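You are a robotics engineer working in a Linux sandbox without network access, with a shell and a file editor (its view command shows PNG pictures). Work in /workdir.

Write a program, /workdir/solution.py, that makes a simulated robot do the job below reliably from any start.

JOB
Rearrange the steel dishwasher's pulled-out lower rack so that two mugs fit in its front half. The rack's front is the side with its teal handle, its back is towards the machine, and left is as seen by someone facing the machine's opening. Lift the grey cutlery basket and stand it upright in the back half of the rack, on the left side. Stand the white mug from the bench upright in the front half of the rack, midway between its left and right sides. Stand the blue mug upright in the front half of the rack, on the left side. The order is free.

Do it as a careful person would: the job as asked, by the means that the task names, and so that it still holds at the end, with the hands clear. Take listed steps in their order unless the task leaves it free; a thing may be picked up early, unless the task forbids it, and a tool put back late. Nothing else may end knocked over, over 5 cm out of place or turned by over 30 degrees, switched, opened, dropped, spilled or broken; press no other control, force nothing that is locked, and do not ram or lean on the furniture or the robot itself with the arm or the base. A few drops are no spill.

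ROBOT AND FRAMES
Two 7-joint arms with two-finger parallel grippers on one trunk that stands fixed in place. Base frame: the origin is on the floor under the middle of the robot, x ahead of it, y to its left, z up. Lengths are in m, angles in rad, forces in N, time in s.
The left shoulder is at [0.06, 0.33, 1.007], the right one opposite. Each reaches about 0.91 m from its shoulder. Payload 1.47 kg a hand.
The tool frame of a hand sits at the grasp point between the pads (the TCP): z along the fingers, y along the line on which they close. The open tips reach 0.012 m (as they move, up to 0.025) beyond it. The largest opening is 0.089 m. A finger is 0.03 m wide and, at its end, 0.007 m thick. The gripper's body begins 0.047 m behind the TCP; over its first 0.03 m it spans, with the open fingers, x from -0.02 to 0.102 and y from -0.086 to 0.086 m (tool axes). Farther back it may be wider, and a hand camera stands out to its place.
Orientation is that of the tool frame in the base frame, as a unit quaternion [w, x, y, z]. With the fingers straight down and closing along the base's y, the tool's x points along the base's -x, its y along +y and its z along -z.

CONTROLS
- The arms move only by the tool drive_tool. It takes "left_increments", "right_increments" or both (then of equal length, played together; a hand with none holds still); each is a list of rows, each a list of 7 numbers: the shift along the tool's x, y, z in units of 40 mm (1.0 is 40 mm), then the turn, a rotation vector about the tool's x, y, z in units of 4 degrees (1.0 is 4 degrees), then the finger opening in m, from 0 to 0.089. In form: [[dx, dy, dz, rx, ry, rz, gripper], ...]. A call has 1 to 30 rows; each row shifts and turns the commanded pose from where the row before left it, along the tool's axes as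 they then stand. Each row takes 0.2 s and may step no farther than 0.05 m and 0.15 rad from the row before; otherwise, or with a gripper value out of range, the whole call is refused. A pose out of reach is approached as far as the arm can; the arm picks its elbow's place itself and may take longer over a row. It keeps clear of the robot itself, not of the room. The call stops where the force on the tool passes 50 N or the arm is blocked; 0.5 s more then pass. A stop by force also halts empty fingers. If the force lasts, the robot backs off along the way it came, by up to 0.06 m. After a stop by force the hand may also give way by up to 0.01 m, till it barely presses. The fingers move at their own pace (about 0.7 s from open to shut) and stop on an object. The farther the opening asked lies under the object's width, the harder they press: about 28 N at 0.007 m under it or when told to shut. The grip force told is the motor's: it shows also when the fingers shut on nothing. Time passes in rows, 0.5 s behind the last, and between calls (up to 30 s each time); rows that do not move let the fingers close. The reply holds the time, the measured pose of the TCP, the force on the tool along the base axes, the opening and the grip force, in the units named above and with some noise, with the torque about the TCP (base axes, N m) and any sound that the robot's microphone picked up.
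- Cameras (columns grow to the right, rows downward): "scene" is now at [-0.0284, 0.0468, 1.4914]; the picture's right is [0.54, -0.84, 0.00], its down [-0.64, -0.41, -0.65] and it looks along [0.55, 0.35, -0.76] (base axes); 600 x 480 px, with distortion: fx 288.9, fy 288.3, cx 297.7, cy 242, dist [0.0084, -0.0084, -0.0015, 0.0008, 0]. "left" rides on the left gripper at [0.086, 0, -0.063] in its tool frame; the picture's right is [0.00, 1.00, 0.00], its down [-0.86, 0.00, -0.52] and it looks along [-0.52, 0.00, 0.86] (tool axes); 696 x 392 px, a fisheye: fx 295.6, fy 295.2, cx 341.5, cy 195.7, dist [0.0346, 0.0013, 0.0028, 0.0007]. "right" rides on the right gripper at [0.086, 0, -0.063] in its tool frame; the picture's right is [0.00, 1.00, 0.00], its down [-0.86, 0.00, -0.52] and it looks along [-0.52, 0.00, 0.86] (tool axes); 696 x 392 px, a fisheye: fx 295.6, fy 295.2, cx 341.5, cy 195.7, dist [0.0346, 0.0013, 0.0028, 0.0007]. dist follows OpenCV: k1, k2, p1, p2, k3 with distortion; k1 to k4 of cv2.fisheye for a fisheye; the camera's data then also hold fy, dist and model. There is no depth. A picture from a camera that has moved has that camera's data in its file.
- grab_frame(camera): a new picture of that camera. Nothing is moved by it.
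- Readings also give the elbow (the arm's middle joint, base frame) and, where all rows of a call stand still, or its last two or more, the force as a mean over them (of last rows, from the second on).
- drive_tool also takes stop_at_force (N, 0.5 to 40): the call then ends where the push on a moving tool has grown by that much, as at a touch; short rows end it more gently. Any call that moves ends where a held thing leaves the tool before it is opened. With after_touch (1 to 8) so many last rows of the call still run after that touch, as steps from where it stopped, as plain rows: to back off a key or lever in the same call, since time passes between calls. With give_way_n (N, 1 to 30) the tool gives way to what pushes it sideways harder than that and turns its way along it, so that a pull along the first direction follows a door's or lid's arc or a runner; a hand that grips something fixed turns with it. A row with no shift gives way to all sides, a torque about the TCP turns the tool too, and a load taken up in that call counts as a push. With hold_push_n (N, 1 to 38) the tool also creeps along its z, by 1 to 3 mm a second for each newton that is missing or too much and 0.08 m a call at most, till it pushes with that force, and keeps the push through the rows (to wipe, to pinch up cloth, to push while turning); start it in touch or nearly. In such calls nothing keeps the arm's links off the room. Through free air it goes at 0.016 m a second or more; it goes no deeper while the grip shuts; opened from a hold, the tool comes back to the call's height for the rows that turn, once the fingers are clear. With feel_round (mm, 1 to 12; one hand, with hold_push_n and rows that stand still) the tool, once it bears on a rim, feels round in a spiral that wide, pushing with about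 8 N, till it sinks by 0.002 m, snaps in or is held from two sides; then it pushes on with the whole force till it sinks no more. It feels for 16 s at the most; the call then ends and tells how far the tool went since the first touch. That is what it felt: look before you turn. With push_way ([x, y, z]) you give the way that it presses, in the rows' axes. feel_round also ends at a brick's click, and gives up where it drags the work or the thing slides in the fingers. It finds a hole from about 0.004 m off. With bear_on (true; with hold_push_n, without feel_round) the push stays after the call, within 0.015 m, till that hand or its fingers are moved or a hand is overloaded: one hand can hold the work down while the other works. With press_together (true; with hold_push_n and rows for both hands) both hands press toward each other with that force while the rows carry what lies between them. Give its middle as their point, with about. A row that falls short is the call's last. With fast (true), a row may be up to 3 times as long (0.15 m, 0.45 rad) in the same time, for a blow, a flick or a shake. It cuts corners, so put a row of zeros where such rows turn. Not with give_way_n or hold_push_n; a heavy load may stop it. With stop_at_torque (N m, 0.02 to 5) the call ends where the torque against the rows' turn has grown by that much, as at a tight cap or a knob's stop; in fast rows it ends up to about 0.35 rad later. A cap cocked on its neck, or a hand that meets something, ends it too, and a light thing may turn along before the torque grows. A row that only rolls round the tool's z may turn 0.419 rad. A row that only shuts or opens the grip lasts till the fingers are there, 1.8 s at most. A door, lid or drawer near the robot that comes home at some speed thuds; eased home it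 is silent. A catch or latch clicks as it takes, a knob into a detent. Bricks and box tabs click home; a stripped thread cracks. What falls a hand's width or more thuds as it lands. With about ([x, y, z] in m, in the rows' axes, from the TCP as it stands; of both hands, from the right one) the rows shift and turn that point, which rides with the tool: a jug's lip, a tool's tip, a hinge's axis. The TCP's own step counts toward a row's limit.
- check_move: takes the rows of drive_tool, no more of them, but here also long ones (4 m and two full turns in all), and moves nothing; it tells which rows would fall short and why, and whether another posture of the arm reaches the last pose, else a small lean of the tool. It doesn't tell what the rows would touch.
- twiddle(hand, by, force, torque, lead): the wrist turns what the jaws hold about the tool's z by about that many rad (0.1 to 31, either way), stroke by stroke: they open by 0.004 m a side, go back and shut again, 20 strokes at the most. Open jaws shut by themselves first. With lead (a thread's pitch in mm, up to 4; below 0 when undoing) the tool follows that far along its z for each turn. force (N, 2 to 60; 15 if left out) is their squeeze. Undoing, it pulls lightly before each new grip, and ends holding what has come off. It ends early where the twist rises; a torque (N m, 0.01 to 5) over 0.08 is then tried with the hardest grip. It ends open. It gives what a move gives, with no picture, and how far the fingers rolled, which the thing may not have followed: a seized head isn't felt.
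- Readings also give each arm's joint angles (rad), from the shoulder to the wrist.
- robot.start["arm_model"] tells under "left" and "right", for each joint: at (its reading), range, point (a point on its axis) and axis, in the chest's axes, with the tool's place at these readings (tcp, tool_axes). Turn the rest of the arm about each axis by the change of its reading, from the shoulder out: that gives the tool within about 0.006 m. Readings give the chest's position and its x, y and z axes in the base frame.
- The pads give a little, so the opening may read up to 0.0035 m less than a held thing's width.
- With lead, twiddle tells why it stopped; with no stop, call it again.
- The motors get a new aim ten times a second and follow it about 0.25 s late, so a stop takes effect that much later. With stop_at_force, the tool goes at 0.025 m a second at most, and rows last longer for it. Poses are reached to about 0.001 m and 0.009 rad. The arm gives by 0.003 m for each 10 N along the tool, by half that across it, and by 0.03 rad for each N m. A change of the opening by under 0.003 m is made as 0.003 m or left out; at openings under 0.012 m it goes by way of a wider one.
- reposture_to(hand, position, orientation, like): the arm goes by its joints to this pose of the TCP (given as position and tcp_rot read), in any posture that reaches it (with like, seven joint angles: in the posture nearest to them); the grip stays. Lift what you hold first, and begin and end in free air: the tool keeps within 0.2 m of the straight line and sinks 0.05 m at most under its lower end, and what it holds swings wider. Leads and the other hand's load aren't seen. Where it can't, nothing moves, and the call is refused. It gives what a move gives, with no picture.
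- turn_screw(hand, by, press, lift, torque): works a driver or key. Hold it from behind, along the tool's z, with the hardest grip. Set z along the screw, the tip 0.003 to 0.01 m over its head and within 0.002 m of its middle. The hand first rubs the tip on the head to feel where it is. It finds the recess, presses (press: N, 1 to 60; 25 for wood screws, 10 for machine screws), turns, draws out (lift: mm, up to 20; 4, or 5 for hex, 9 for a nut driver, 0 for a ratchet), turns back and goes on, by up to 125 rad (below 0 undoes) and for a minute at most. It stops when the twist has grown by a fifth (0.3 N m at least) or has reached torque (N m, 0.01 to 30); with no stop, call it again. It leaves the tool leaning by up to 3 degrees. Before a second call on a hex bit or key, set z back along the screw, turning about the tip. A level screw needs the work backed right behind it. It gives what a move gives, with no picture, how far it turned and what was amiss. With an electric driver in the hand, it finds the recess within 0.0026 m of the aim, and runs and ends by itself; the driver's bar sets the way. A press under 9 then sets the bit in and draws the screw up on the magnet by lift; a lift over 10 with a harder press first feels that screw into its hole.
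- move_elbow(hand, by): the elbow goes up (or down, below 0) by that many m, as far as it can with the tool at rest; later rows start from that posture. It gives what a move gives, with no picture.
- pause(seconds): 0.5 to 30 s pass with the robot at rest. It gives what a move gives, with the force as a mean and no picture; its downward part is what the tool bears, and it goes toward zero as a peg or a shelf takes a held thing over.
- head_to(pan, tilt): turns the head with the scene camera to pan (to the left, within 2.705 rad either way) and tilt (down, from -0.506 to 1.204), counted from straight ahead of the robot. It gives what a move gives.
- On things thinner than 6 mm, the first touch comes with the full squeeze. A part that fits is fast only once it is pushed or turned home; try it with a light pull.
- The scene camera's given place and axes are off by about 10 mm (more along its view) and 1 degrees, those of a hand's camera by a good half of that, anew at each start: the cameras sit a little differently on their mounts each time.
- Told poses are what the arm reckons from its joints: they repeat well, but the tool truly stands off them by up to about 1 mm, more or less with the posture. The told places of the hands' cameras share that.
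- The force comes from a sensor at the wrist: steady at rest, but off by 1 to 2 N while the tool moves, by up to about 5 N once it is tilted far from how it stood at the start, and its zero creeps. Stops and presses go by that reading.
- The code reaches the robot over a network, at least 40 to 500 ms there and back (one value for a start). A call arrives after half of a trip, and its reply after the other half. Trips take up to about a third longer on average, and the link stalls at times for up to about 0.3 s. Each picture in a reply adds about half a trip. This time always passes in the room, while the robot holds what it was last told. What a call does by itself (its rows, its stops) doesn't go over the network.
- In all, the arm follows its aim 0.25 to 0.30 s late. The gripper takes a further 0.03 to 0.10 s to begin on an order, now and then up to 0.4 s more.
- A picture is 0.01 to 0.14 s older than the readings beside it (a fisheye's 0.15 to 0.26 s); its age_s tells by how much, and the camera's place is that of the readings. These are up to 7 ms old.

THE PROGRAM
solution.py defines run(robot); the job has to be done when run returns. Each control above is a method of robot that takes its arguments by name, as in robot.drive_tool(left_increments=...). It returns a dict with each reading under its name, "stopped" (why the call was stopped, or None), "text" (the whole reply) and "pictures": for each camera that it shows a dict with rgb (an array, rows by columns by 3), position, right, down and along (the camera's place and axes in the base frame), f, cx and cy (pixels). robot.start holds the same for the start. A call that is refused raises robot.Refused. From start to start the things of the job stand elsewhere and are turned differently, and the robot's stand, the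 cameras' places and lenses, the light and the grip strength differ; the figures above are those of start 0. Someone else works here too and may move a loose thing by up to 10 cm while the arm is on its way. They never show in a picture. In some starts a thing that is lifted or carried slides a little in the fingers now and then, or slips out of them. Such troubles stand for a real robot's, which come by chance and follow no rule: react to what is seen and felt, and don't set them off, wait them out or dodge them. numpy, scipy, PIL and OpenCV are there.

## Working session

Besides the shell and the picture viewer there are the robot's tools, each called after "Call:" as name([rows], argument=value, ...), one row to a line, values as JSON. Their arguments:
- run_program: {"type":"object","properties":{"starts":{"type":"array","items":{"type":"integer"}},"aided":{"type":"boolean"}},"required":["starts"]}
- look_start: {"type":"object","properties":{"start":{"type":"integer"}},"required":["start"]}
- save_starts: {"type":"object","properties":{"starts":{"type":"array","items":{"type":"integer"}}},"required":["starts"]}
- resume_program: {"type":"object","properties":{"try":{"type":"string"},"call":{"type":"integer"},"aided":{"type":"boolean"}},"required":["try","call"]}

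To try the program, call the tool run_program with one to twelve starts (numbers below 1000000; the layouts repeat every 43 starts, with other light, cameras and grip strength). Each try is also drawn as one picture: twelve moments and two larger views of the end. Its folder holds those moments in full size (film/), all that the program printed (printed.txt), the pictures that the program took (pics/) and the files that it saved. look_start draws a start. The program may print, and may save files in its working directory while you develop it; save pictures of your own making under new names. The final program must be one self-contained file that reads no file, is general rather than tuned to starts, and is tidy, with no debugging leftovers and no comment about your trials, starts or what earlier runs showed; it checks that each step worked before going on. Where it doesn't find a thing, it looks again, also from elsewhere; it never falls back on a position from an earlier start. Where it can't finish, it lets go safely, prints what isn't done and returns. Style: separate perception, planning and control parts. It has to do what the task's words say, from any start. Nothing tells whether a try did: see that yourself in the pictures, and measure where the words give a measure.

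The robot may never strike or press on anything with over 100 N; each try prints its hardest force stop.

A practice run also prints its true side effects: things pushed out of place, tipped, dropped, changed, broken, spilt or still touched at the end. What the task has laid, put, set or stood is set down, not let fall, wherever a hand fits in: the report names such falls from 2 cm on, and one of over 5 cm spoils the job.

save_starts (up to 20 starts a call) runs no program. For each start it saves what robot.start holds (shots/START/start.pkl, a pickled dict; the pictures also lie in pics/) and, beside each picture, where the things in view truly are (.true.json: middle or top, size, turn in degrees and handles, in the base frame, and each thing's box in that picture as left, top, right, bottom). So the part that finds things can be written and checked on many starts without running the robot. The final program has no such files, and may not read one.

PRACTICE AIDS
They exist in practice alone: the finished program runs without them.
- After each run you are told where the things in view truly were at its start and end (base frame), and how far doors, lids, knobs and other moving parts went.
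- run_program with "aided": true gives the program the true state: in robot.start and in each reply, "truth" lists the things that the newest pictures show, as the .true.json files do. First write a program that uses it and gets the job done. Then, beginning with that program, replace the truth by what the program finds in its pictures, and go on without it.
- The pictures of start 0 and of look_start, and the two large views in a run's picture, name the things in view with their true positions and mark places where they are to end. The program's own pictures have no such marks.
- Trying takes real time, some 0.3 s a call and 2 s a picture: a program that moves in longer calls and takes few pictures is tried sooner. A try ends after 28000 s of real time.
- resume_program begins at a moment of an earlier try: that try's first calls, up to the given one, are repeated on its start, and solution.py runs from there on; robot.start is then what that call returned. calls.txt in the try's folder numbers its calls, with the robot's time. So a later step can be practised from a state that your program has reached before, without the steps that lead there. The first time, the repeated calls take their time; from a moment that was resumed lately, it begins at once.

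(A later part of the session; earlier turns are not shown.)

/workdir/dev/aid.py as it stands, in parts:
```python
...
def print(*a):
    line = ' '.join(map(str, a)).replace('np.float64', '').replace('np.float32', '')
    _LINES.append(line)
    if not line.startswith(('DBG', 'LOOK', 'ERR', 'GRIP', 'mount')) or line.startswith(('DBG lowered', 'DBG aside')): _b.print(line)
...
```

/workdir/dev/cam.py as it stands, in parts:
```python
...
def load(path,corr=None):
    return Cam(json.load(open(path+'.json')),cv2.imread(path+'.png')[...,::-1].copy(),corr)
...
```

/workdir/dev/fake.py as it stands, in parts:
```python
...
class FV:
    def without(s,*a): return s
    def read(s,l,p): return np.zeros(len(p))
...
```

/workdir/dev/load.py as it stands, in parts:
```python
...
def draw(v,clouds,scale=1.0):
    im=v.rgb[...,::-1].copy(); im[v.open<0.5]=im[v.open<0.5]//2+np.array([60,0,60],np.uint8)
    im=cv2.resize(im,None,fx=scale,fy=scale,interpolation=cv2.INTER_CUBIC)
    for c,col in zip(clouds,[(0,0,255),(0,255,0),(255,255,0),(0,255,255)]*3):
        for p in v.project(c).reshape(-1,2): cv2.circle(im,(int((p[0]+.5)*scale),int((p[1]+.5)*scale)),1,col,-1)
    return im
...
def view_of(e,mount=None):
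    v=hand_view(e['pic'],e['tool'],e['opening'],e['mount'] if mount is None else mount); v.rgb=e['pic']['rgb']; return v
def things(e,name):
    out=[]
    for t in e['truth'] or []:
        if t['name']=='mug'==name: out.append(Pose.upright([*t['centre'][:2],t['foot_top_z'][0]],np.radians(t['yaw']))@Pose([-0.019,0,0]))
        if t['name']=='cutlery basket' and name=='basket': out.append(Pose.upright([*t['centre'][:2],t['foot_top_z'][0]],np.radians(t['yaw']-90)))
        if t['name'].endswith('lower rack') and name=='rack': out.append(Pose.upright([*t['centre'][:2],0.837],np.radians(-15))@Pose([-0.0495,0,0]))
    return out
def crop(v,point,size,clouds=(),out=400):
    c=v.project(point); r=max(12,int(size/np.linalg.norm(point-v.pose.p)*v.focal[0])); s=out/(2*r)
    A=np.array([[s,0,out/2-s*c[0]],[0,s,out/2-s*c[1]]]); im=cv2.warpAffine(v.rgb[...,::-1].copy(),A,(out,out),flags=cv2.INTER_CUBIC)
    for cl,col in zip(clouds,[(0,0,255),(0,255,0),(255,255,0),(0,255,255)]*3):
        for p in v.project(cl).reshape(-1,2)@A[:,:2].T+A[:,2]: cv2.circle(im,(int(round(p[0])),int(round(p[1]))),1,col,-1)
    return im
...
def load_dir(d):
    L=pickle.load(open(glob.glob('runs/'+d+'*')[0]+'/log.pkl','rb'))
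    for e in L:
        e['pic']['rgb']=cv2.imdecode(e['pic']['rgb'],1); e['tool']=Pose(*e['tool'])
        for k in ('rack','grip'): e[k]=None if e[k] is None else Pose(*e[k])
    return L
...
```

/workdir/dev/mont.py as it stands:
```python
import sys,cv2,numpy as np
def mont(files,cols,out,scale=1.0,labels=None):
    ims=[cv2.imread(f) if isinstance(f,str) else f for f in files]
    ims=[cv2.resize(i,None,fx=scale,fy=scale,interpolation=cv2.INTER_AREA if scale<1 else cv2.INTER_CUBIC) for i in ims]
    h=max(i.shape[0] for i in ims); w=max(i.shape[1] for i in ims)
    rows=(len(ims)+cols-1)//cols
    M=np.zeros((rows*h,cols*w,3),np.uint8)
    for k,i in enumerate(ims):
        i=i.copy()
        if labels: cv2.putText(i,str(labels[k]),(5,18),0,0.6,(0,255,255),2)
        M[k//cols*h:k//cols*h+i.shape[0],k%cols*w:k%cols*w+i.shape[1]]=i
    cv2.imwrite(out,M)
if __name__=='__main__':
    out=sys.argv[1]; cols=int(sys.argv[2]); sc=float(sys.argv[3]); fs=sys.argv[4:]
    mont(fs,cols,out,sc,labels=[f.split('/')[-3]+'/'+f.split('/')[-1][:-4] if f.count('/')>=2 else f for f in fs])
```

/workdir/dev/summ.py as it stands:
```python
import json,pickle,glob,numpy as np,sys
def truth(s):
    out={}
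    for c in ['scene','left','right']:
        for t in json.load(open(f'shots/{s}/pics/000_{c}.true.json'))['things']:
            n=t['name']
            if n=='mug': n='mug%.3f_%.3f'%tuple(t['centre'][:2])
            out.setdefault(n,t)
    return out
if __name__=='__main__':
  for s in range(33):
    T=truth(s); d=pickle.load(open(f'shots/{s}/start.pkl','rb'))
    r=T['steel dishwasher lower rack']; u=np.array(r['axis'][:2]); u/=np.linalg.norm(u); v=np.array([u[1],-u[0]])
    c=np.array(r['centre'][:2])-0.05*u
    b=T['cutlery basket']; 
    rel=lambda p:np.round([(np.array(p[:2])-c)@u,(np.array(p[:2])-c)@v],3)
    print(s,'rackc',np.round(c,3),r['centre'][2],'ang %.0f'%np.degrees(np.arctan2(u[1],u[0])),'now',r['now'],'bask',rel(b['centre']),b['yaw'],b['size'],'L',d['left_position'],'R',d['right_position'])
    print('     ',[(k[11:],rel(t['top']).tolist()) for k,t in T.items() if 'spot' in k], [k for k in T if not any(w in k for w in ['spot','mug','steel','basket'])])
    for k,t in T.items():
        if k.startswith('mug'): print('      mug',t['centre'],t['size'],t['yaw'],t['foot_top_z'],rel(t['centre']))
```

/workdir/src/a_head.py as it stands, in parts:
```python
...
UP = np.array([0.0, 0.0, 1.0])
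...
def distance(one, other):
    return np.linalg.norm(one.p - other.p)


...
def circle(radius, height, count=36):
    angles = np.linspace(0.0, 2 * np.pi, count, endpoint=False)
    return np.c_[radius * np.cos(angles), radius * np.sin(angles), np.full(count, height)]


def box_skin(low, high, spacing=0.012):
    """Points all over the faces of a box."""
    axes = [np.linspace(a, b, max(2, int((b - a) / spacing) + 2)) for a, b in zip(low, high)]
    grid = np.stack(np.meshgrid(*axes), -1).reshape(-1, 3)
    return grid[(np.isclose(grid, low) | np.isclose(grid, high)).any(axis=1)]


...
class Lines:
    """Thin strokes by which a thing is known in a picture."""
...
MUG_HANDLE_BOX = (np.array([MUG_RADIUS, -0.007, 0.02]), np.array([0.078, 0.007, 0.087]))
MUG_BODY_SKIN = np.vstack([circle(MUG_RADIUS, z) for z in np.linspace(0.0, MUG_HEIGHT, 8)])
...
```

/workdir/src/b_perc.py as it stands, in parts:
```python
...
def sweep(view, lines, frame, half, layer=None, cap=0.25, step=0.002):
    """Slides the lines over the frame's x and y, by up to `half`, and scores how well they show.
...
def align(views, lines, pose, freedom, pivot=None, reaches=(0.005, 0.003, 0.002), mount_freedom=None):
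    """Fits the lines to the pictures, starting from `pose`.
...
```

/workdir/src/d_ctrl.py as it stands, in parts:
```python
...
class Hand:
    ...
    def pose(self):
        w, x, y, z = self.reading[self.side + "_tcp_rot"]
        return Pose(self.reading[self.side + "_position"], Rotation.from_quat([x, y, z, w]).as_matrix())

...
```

Call:
run_program(starts=[2,0,3], aided=true)

```text
start 2: the program ran to its end; ended at 449 s after 318 calls; force stops 0; side effects: none; picture: runs/017_start2/film.png
truly, at the start (base frame, m): cutlery basket middle [0.414, 0.754, 0.946], turned 75.0 degrees; lower rack back left spot top [0.173, 0.628, 0.837], turned 75.0 degrees; mug middle [0.431, 0.233, 0.757], turned -147.0 degrees; mug middle [0.48, -0.021, 0.757], turned 90.0 degrees; lower rack front left spot top [0.367, 0.577, 0.837], turned 75.0 degrees; left basket lid middle [0.401, 0.707, 0.965], turned to -0.0 degrees (shut 0.0, open 86.0); steel dishwasher lower rack middle [0.357, 0.74, 0.88], slid to 0.525 (shut 0.0, open 0.525); right basket lid middle [0.426, 0.801, 0.965], turned to -0.0 degrees (shut 0.0, open 86.0); steel dishwasher cover release key middle [0.597, 0.585, 0.812], slid to -0.0 (shut 0.0, open 0.002); used tumbler middle [0.565, 0.176, 0.756], turned 90.0 degrees; steel dishwasher door middle [0.384, 0.733, 0.764], turned to 90.0 degrees (shut 0.0, open 90.0); steel dishwasher tablet cover middle [0.627, 0.697, 0.814], slid to 0.066 (shut 0.0, open 0.066); spoon middle [0.707, -0.004, 0.719], turned 177.0 degrees; spoon middle [0.713, -0.064, 0.719], turned -178.0 degrees; teaspoon middle [0.713, 0.051, 0.717], turned -176.0 degrees
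truly, at the end (base frame, m): cutlery basket middle [0.174, 0.631, 0.946], turned 75.0 degrees; mug middle [0.49, 0.688, 0.884], turned -123.0 degrees; lower rack front middle spot top [0.406, 0.727, 0.837], turned 75.0 degrees; mug middle [0.456, 0.536, 0.884], turned -105.0 degrees; lower rack front left spot top [0.367, 0.577, 0.837], turned 75.0 degrees; steel dishwasher cover release key middle [0.597, 0.585, 0.812], slid to -0.0 (shut 0.0, open 0.002); left basket lid middle [0.161, 0.584, 0.965], turned to -0.0 degrees (shut 0.0, open 86.0); steel dishwasher lower rack middle [0.357, 0.74, 0.88], slid to 0.525 (shut 0.0, open 0.525); steel dishwasher tablet cover middle [0.627, 0.697, 0.814], slid to 0.066 (shut 0.0, open 0.066); right basket lid middle [0.186, 0.678, 0.965], turned to -0.0 degrees (shut 0.0, open 86.0)
truly, parts that move: left basket lid turns from 0 (shut) to 86 (open) degrees: -0 at the start, -0 to -0 on the way, -0 at the end; steel dishwasher lower rack slides from 0 (shut) to 525 (open) mm: 525 at the start, 525 to 525 on the way, 525 at the end; right basket lid turns from 0 (shut) to 86 (open) degrees: -0 at the start, -0 to -0 on the way, -0 at the end; steel dishwasher cover release key slides from 0 (shut) to 2 (open) mm: -0 at the start, -0 to -0 on the way, -0 at the end; steel dishwasher door turns from 0 (shut) to 90 (open) degrees: 90 at the start, 90 to 90 on the way, 90 at the end; steel dishwasher tablet cover slides from 0 (shut) to 66 (open) mm: 66 at the start, 66 to 66 on the way, 66 at the end; steel dishwasher upper rack slides from 0 (shut) to 440 (open) mm: 0 at the start, 0 to 0 on the way, 0 at the end
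DBG lowered True [0.0007 0.001  0.0013] 0.4
white: it is no longer where it was seen
white: the fingers met something on their way down
white: the fingers met something on their way down
DBG aside [0. 0. 0.] 29.99999999999997 -0.019235203123746145
DBG lowered True [-0.0002  0.0006  0.0033] 0.7
DBG lowered True [0.004  0.0018 0.0039] 2.2
DBG lowered True [ 0.0045 -0.      0.0031] 2.4

start 0: the program ran to its end; ended at 305 s after 226 calls; force stops 0; side effects: none; picture: runs/017_start0/film.png
truly, at the start (base frame, m): cutlery basket middle [0.464, 0.804, 0.946], turned 75.0 degrees; lower rack back left spot top [0.223, 0.678, 0.837], turned 75.0 degrees; mug middle [0.481, 0.379, 0.757], turned -89.0 degrees; lower rack front middle spot top [0.456, 0.777, 0.837], turned 75.0 degrees; mug middle [0.514, 0.119, 0.757], turned -11.0 degrees; lower rack front left spot top [0.417, 0.627, 0.837], turned 75.0 degrees; left basket lid middle [0.451, 0.757, 0.965], turned to -0.0 degrees (shut 0.0, open 86.0); steel dishwasher upper rack middle [-0.105, 0.876, 1.185], slid to 0.0 (shut 0.0, open 0.44); steel dishwasher lower rack middle [0.407, 0.79, 0.88], slid to 0.525 (shut 0.0, open 0.525); right basket lid middle [0.476, 0.851, 0.965], turned to -0.0 degrees (shut 0.0, open 86.0); steel dishwasher salt cap middle [-0.017, 0.727, 0.778], turned 90.0 degrees; steel dishwasher door middle [0.434, 0.783, 0.764], turned to 90.0 degrees (shut 0.0, open 90.0)
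truly, at the end (base frame, m): cutlery basket middle [0.223, 0.684, 0.946], turned 75.0 degrees; mug middle [0.551, 0.77, 0.884], turned 95.0 degrees; lower rack front middle spot top [0.456, 0.777, 0.837], turned 75.0 degrees; mug middle [0.503, 0.585, 0.884], turned -106.0 degrees; lower rack front left spot top [0.417, 0.627, 0.837], turned 75.0 degrees; steel dishwasher cover release key middle [0.647, 0.635, 0.812], slid to -0.0 (shut 0.0, open 0.002); left basket lid middle [0.211, 0.637, 0.965], turned to -0.0 degrees (shut 0.0, open 86.0); right basket lid middle [0.235, 0.731, 0.965], turned to -0.0 degrees (shut 0.0, open 86.0); steel dishwasher lower rack middle [0.407, 0.79, 0.88], slid to 0.525 (shut 0.0, open 0.525)
truly, parts that move: left basket lid turns from 0 (shut) to 86 (open) degrees: -0 at the start, -0 to -0 on the way, -0 at the end; steel dishwasher upper rack slides from 0 (shut) to 440 (open) mm: 0 at the start, 0 to 0 on the way, 0 at the end; steel dishwasher lower rack slides from 0 (shut) to 525 (open) mm: 525 at the start, 525 to 525 on the way, 525 at the end; right basket lid turns from 0 (shut) to 86 (open) degrees: -0 at the start, -0 to -0 on the way, -0 at the end; steel dishwasher door turns from 0 (shut) to 90 (open) degrees: 90 at the start, 90 to 90 on the way, 90 at the end; steel dishwasher cover release key slides from 0 (shut) to 2 (open) mm: -0 at the start, -0 to -0 on the way, -0 at the end; steel dishwasher tablet cover slides from 0 (shut) to 66 (open) mm: 66 at the start, 66 to 66 on the way, 66 at the end
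DBG lowered True [0.0004 0.0003 0.0013] 0.1
DBG aside [0. 0. 0.] -29.999999999999993 -0.03220695079034351
DBG lowered True [ 0.0004 -0.0011  0.0026] 0.3
DBG lowered True [ 0.004  -0.0004  0.0047] 2.0
DBG lowered True [-0.0031 -0.0007  0.003 ] 1.8

start 3: the program ran to its end; ended at 291 s after 186 calls; force stops 0; side effects: none; picture: runs/017_start3/film.png
truly, at the start (base frame, m): cutlery basket middle [0.414, 0.804, 0.946], turned 75.0 degrees; lower rack back left spot top [0.174, 0.678, 0.837], turned 75.0 degrees; mug middle [0.437, 0.303, 0.757], turned -119.0 degrees; mug middle [0.48, 0.094, 0.757], turned 90.0 degrees; lower rack front left spot top [0.367, 0.627, 0.837], turned 75.0 degrees; left basket lid middle [0.401, 0.757, 0.965], turned to -0.0 degrees (shut 0.0, open 86.0); steel dishwasher lower rack middle [0.358, 0.79, 0.88], slid to 0.525 (shut 0.0, open 0.525); right basket lid middle [0.426, 0.851, 0.965], turned to -0.0 degrees (shut 0.0, open 86.0); steel dishwasher upper rack middle [-0.155, 0.876, 1.185], slid to 0.0 (shut 0.0, open 0.44); dinner plate middle [0.512, -0.147, 0.735], turned 130.0 degrees; dinner plate middle [0.511, -0.148, 0.729], turned 110.0 degrees; steel dishwasher door middle [0.384, 0.783, 0.764], turned to 90.0 degrees (shut 0.0, open 90.0); dinner plate middle [0.51, -0.149, 0.722], turned 90.0 degrees; steel dishwasher salt cap middle [-0.067, 0.727, 0.778], turned 90.0 degrees; spoon middle [0.713, 0.051, 0.719], turned -178.0 degrees; fork middle [0.707, -0.004, 0.721], turned 178.0 degrees
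truly, at the end (base frame, m): cutlery basket middle [0.173, 0.682, 0.946], turned 75.0 degrees; mug middle [0.509, 0.768, 0.884], turned 64.0 degrees; lower rack front middle spot top [0.407, 0.777, 0.837], turned 75.0 degrees; mug middle [0.448, 0.588, 0.884], turned -125.0 degrees; lower rack front left spot top [0.367, 0.627, 0.837], turned 75.0 degrees; steel dishwasher cover release key middle [0.598, 0.635, 0.812], slid to -0.0 (shut 0.0, open 0.002); used tumbler middle [0.565, 0.291, 0.756], turned 90.0 degrees; left basket lid middle [0.161, 0.635, 0.965], turned to -0.0 degrees (shut 0.0, open 86.0)
truly, parts that move: left basket lid turns from 0 (shut) to 86 (open) degrees: -0 at the start, -0 to -0 on the way, -0 at the end; steel dishwasher lower rack slides from 0 (shut) to 525 (open) mm: 525 at the start, 525 to 525 on the way, 525 at the end; right basket lid turns from 0 (shut) to 86 (open) degrees: -0 at the start, -0 to -0 on the way, -0 at the end; steel dishwasher upper rack slides from 0 (shut) to 440 (open) mm: 0 at the start, 0 to 0 on the way, 0 at the end; steel dishwasher door turns from 0 (shut) to 90 (open) degrees: 90 at the start, 90 to 90 on the way, 90 at the end; front cup shelf turns from 0 (shut) to 95 (open) degrees: -0 at the start, -0 to -0 on the way, -0 at the end; steel dishwasher cover release key slides from 0 (shut) to 2 (open) mm: -0 at the start, -0 to -0 on the way, -0 at the end; steel dishwasher tablet cover slides from 0 (shut) to 66 (open) mm: 66 at the start, 66 to 66 on the way, 66 at the end
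DBG lowered True [0.0004 0.0003 0.0003] 0.1
DBG lowered True [ 0.0034 -0.0009  0.0029] 1.8
DBG lowered True [-0.0007  0.0007  0.0027] 0.3
```

```bash
cd /workdir; cut -c1-150 runs/017_start2/all.txt | sed -n 34,110p
```

```text
LOOK 10 check_basket<check<attempt 87.2 q [-1.018, -0.065, 0.482, 1.66, -0.415, 1.95, 2.272] w 0.0596
DBG basket [(1.02), (0.89), (0.74), (0.72)] 1.0 0.9 1.0 1.0
LOOK 11 locate_mug<move_mug 97.8 q [0.682, 0.11, 0.028, 1.485, -0.312, 1.808, 2.248] w 0.0596
DBG rim [0.446 0.243 0.71 ] 0.84 1.0 1.0 nan
DBG rim [ 0.482 -0.042  0.71 ] 0.79 1.0 1.0 0.73
DBG rim [0.566 0.172 0.71 ] 0.17 0.42 1.0 0.0
LOOK 12 inspect_mug<g 102.0 q [0.567, 0.003, -0.051, 1.895, -0.305, 1.513, 2.323] w 0.0596
DBG rim [0.447 0.242 0.71 ] 0.87 1.0 1.0 nan
DBG handle white 0.43 214.0
ERR inspect mug [ 0.1 -1.3  0. ] yaw 1.0 tilt 0.0 0
LOOK 13 move_mug<move<attempt 102.0 q [0.567, 0.003, -0.051, 1.895, -0.305, 1.513, 2.323] w 0.0596
LOOK 14 confirm<g<take 115.4 q [0.168, -0.009, -0.003, 2.372, -0.002, 0.78, -0.813] w 0.0336
DBG confirm 0.95 0.85 [-0.0005  0.0001  0.0029]
ERR confirm mug [ 0.5 -1.1  0. ] yaw 1.0 tilt 0.0 0
LOOK 15 confirm<g<take 119.4 q [0.164, 0.15, -0.002, 2.417, -0.002, 0.572, -0.813] w 0.0336
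DBG confirm 0.28 0.6 [-0.0061  0.0152  0.0024]
white: it is no longer where it was seen
LOOK 16 inspect_mug<g 131.9 q [-0.963, -0.009, 0.068, 1.67, 0.332, 1.243, -0.969] w 0.0336
ERR inspect mug None
LOOK 17 locate_mug<move_mug 140.1 q [0.058, -0.129, 0.007, 1.789, 0.384, 1.599, -1.866] w 0.0336
DBG rim [ 0.483 -0.042  0.71 ] 0.79 1.0 1.0 0.73
DBG rim [0.479 0.159 0.71 ] 0.77 0.96 1.0 nan
DBG rim [0.272 0.097 0.71 ] 0.15 0.29 1.0 0.0
LOOK 18 inspect_mug<g 142.7 q [0.063, -0.012, 0.01, 1.937, 0.398, 1.349, -1.958] w 0.0336
DBG rim [0.479 0.159 0.71 ] 0.85 0.9 1.0 nan
DBG handle white 0.45 216.0
ERR inspect mug [ 0.5 -1.6  0. ] yaw 1.0 tilt 0.0 0
LOOK 19 move_mug<move<attempt 142.7 q [0.063, -0.012, 0.01, 1.937, 0.398, 1.349, -1.958] w 0.0336
LOOK 20 confirm<g<take 153.8 q [0.326, 0.143, -0.005, 2.18, 0.002, 0.819, -0.618] w 0.0336
DBG confirm 0.95 0.83 [ 0.0007 -0.0004  0.0019]
ERR confirm mug [-0.3 -1.7  0. ] yaw 1.0 tilt 0.0 0
white: the fingers met something on their way down
LOOK 21 inspect_mug<g 170.5 q [-1.232, -0.079, 0.361, 1.761, 0.309, 1.155, -0.775] w 0.0336
ERR inspect mug None
LOOK 22 locate_mug<move_mug 182.9 q [-0.044, -0.131, 0.099, 1.789, 0.396, 1.6, -1.88] w 0.0336
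DBG rim [0.478 0.16  0.71 ] 0.82 0.96 1.0 nan
DBG rim [ 0.482 -0.042  0.71 ] 0.79 1.0 1.0 0.73
LOOK 23 inspect_mug<g 185.5 q [-0.033, -0.014, 0.105, 1.941, 0.398, 1.347, -1.963] w 0.0336
DBG rim [0.479 0.159 0.71 ] 0.81 0.94 1.0 nan
DBG handle white 0.45 216.0
ERR inspect mug [ 0.1 -1.5  0. ] yaw 1.0 tilt 0.0 0
LOOK 24 move_mug<move<attempt 185.5 q [-0.033, -0.014, 0.105, 1.941, 0.398, 1.347, -1.963] w 0.0336
LOOK 25 confirm<g<take 195.9 q [0.384, 0.188, -0.009, 2.122, 0.0, 0.833, -1.438] w 0.0336
DBG confirm 1.0 0.85 [0.0005 0.0002 0.0027]
ERR confirm mug [-0.2 -1.9  0. ] yaw 1.0 tilt 0.0 0
white: the fingers met something on their way down
LOOK 26 inspect_mug<g 218.6 q [-0.34, 0.204, -0.714, 1.428, 0.529, 1.491, -1.412] w 0.0336
ERR inspect mug None
LOOK 27 locate_mug<move_mug 232.1 q [0.07, -0.127, -0.003, 1.785, 0.379, 1.602, -1.862] w 0.0336
DBG rim [0.479 0.159 0.71 ] 0.85 0.96 1.0 nan
DBG rim [ 0.483 -0.042  0.71 ] 0.83 1.0 1.0 0.73
DBG rim [ 0.552 -0.144  0.71 ] 0.15 0.39 0.38 0.0
LOOK 28 inspect_mug<g 234.9 q [0.073, -0.012, 0.002, 1.939, 0.396, 1.347, -1.96] w 0.0336
DBG rim [0.479 0.159 0.71 ] 0.89 1.0 1.0 nan
DBG handle white 0.44 216.0
ERR inspect mug [ 0.5 -2.   0. ] yaw 1.0 tilt 0.0 0
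LOOK 29 move_mug<move<attempt 234.9 q [0.073, -0.012, 0.002, 1.939, 0.396, 1.347, -1.96] w 0.0336
DBG aside [0. 0. 0.] 29.99999999999997 -0.019235203123746145
LOOK 30 confirm<g<take 248.5 q [0.281, 0.058, 0.03, 2.29, 0.0, 0.799, 0.241] w 0.0336
DBG confirm 1.0 0.83 [0.0008 0.     0.0021]
ERR confirm mug [-0.2 -2.5  0. ] yaw 1.0 tilt 0.0 0
LOOK 31 confirm<g<take 252.5 q [0.281, 0.202, 0.031, 2.353, -0.01, 0.581, 0.251] w 0.0336
DBG confirm 0.9 0.6 [0.0007 0.0005 0.0022]
ERR confirm mug [-0.4 -3.3  0. ] yaw 1.0 tilt 0.0 0
LOOK 32 review_hold<g<lower 256.4 q [0.337, 0.122, -0.005, 2.407, -0.007, 0.607, 0.792] w 0.0076
DBG held [(1.0), (0.5), (0.2), (0.96), (1.0)] 0.5
DBG track 0.0 0.0 [-0.1  0.   0. ]
ERR held mug [-0.8 -1.   5.4] yaw 0.2 tilt 1.7 2
GRIP [-0.0229 -0.0282  0.0817] 178.2
LOOK 33 review_hold<g<lower 258.6 q [0.328, 0.152, -0.002, 2.431, 0.023, 0.531, 0.759] w 0.0076
DBG held [(1.0), (1.0), (0.2), (1.0), (1.0)] 0.48
DBG track 0.0 0.0 [-0.1  0.   0. ]
ERR held mug [-0.8 -0.8  3.3] yaw -0.2 tilt 0.7 0
GRIP [-0.0229 -0.0279  0.0815] 177.5
DBG lowered True [-0.0002  0.0006  0.0033] 0.7
LOOK 34 inspect_mug<g 271.6 q [-0.548, -0.009, 0.035, 1.67, -0.319, 1.239, 0.955] w 0.0239
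ERR inspect mug None
```

```bash
cd /workdir && cat > dev/t22.py <<'EOF'
exec(open('dev/load.py').read())
L=load_dir('017_start2'); ims=[]
for i in (19,20,25,30):
    e=L[i]; v=view_of(e); m=min(things(e,'mug'),key=lambda m:distance(m,e['tool']))
    print([ (t['name'],t['centre'],t['size']) for t in e['truth'] if 'tumbler' in t['name']], m.p, e['tool'].p)
    if i==19:
        ims.append(crop(v,m([0,0,0.08]),0.2,[],out=700))
    else: ims.append(draw(v,[],1.15))
mont(ims,2,'v/a.png')
EOF
python3 dev/t22.py; grep -n "drive_tool" runs/017_start2/calls.txt | sed -n 14,26p
```

```text
[('used tumbler', [0.565, 0.176, 0.756], [0.08, 0.078, 0.092])] [0.4786 0.1609 0.71  ] [0.4982 0.2111 1.0158]
[('used tumbler', [0.565, 0.176, 0.756], [0.08, 0.078, 0.092])] [0.4786 0.1609 0.71  ] [0.5082 0.1806 0.8647]
[('used tumbler', [0.565, 0.176, 0.756], [0.08, 0.078, 0.092])] [0.4786 0.1609 0.71  ] [0.5133 0.1512 0.8645]
[('used tumbler', [0.565, 0.176, 0.756], [0.08, 0.078, 0.092])] [0.4786 0.1609 0.71  ] [0.4817 0.1947 0.865 ]
103:103 145.2 s drive_tool
111:111 156.7 s drive_tool
112:112 157.6 s drive_tool
113:113 159.3 s drive_tool
135:135 188.0 s drive_tool
143:143 198.9 s drive_tool
144:144 199.8 s drive_tool
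145:145 201.6 s drive_tool
173:173 237.5 s drive_tool
181:181 252.5 s drive_tool
183:183 254.2 s drive_tool
184:184 256.4 s drive_tool
186:186 258.6 s drive_tool
```

View /workdir/v/a.png

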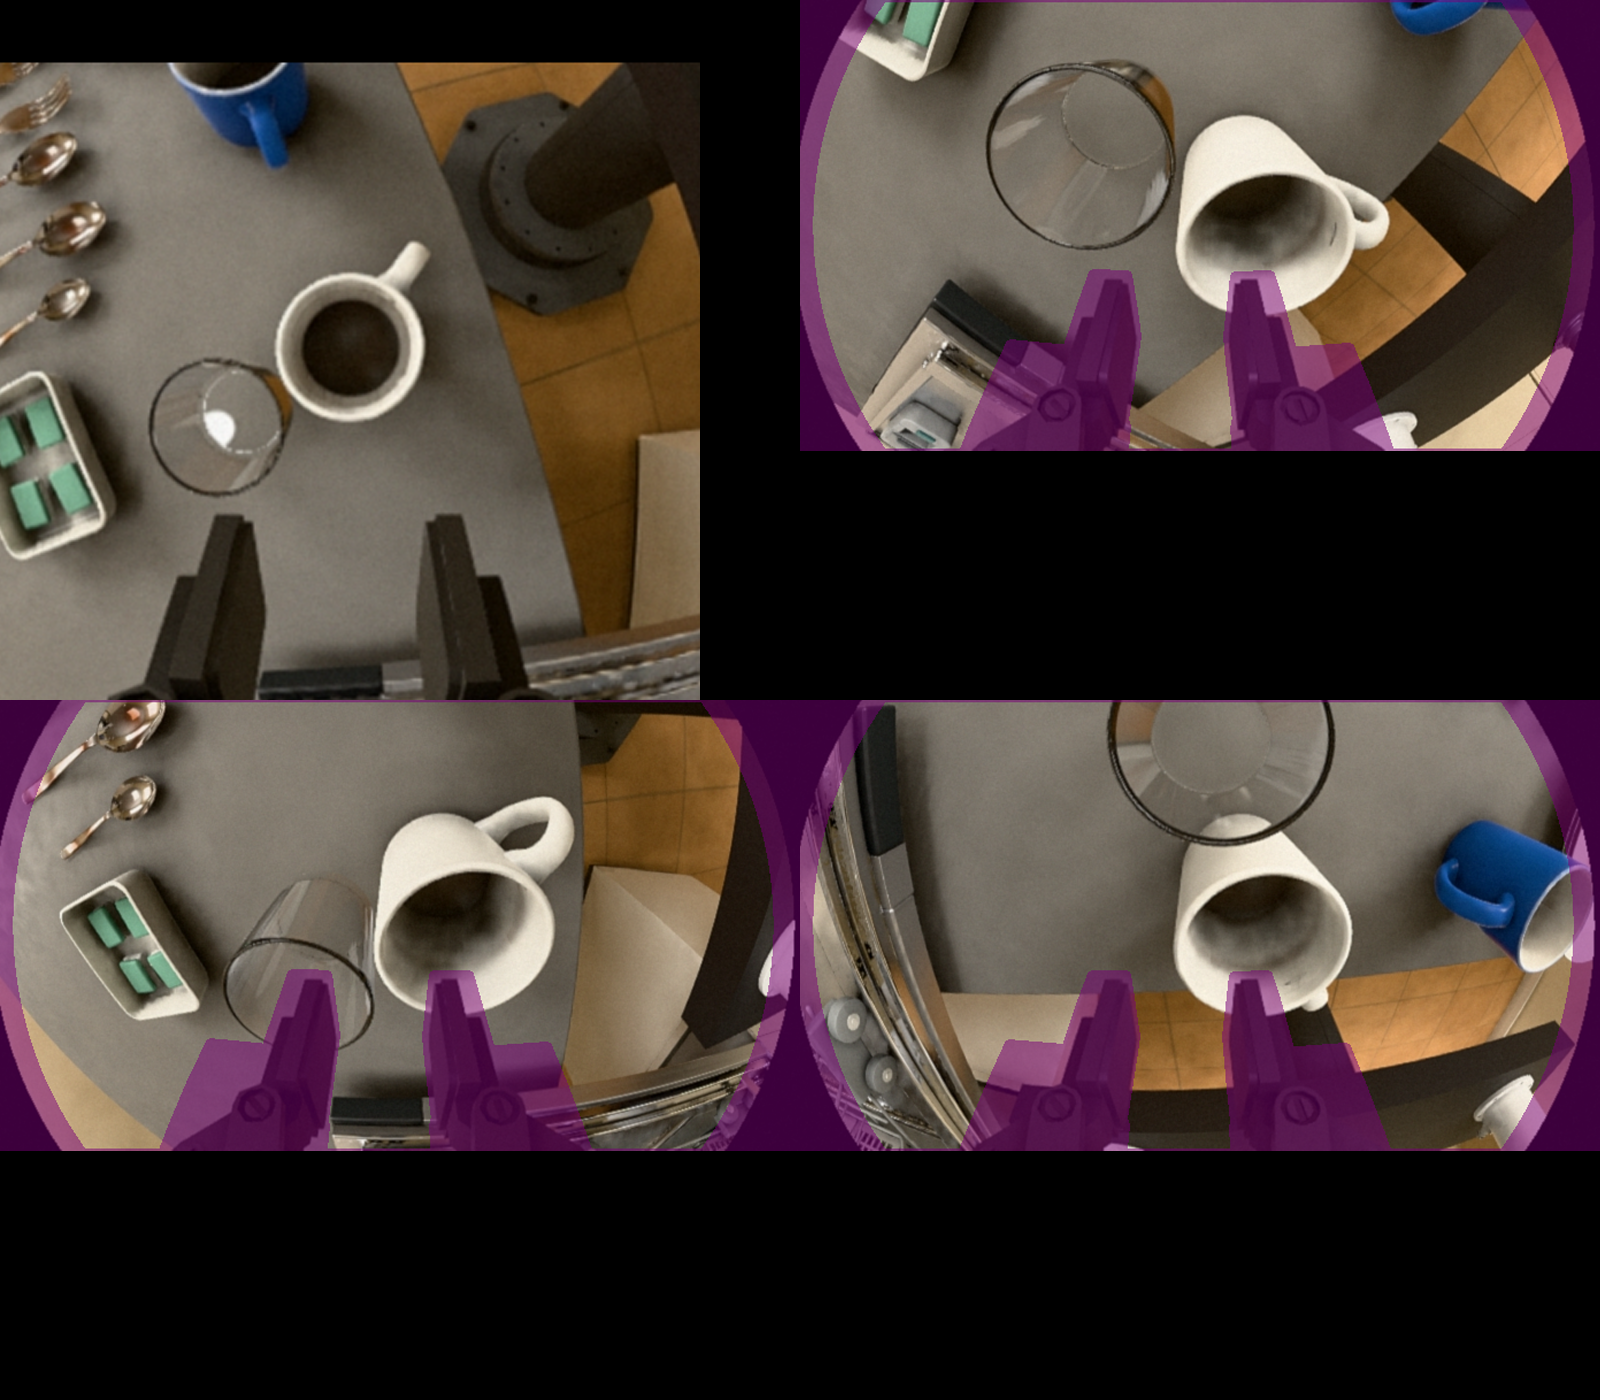

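```bash
cd /workdir && cat > dev/t23.py <<'EOF'
exec(open('dev/load.py').read())
R=Lines(circle(0.039,0.092,48),np.cross(UP,circle(1.0,0.0,48)),width=0.003,may_be_dark=True)
for d in ('014','015_start1','015_start2','017_start2','017_start0','017_start3'):
    L=load_dir(d); n=0
    for i,e in enumerate(L):
        if e['tag'].startswith('inspect') and e['tool'].p[1]<0.45 and n<4:
            v=view_of(e); ms=[m for m in things(e,'mug') if m.p[2]<0.72]
            if not ms: continue
            n+=1; m=min(ms,key=lambda m:np.linalg.norm((m.p-v.pose.p)[:2])); T=[np.array(t['centre'][:2]) for t in e['truth'] if 'tumbler' in t['name']]
            out=[]
            vv=v.without(m(MUG_BODY_SKIN),m(box_skin(*MUG_HANDLE_BOX)))
            for s,p in sweep(vv,R,m,(0.16,0.16),cap=0.2)[:3]:
                f=align([vv],R,p,(0.005,0.005,0,0,0,0))
                out.append(f"{s:.2f}/{f.support:.2f}/{f.coverage:.2f}"+('T%.0f'%(1000*np.linalg.norm(f.pose.p[:2]-T[0])) if T and np.linalg.norm(f.pose.p[:2]-T[0])<0.02 else ''))
            print(d,i,'tumbler at',[round(float(np.linalg.norm(t-m.p[:2])),3) for t in T],out)
EOF
python3 dev/t23.py
```

```text
014 13 tumbler at [0.177] ['0.25/0.42/1.00', '0.18/0.23/1.00', '0.17/0.21/1.00']
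014 15 tumbler at [0.177] ['0.24/0.40/1.00', '0.18/0.19/1.00', '0.17/0.21/1.00']
014 17 tumbler at [0.192] ['0.21/0.34/0.73', '0.21/0.28/0.75', '0.17/0.18/0.58']
014 19 tumbler at [0.177] ['0.29/0.38/1.00', '0.21/0.29/1.00', '0.17/0.29/0.79']
015_start1 12 tumbler at [0.177] ['0.28/0.33/1.00', '0.18/0.35/1.00', '0.18/0.25/1.00']
015_start1 20 tumbler at [0.192] ['0.21/0.31/0.73', '0.16/0.12/1.00', '0.16/0.21/1.00']
015_start2 12 tumbler at [0.136] ['0.38/0.97/0.67T2', '0.23/0.35/1.00', '0.19/0.19/1.00']
015_start2 24 tumbler at [0.232] ['0.19/0.12/1.00', '0.19/0.12/1.00', '0.18/0.31/1.00']
015_start2 29 tumbler at [0.231] ['0.19/0.40/0.31', '0.18/0.27/1.00', '0.17/0.08/0.79']
015_start2 34 tumbler at [0.231] ['0.19/0.42/0.75', '0.18/0.08/0.81', '0.17/0.21/1.00']
017_start2 12 tumbler at [0.136] ['0.40/1.00/0.69T1', '0.27/0.44/1.00', '0.17/0.23/1.00']
017_start2 18 tumbler at [0.088] ['0.46/0.85/0.85T0', '0.44/0.88/0.85T0', '0.26/0.31/1.00']
017_start2 23 tumbler at [0.088] ['0.43/0.85/0.83T1', '0.42/0.80/0.83T1', '0.25/0.42/1.00']
017_start2 28 tumbler at [0.088] ['0.45/0.79/0.88T0', '0.44/0.79/0.88T0', '0.24/0.44/1.00']
017_start0 12 tumbler at [0.159] ['0.64/0.96/1.00T2', '0.26/0.38/1.00', '0.22/0.40/1.00']
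017_start0 13 tumbler at [0.217] ['0.30/0.35/1.00', '0.21/0.25/1.00', '0.20/0.46/1.00']
017_start0 21 tumbler at [0.159] ['0.27/0.35/1.00', '0.22/0.38/1.00', '0.21/1.00/0.35T2']
017_start0 22 tumbler at [0.214] ['0.20/0.38/0.54', '0.19/0.46/0.50', '0.16/0.23/1.00']
017_start3 12 tumbler at [0.122] ['0.38/0.89/0.75T1', '0.20/0.40/1.00', '0.20/0.35/1.00']
017_start3 21 tumbler at [0.232] ['0.20/0.17/1.00', '0.18/0.31/0.88', '0.17/0.12/0.90']
```

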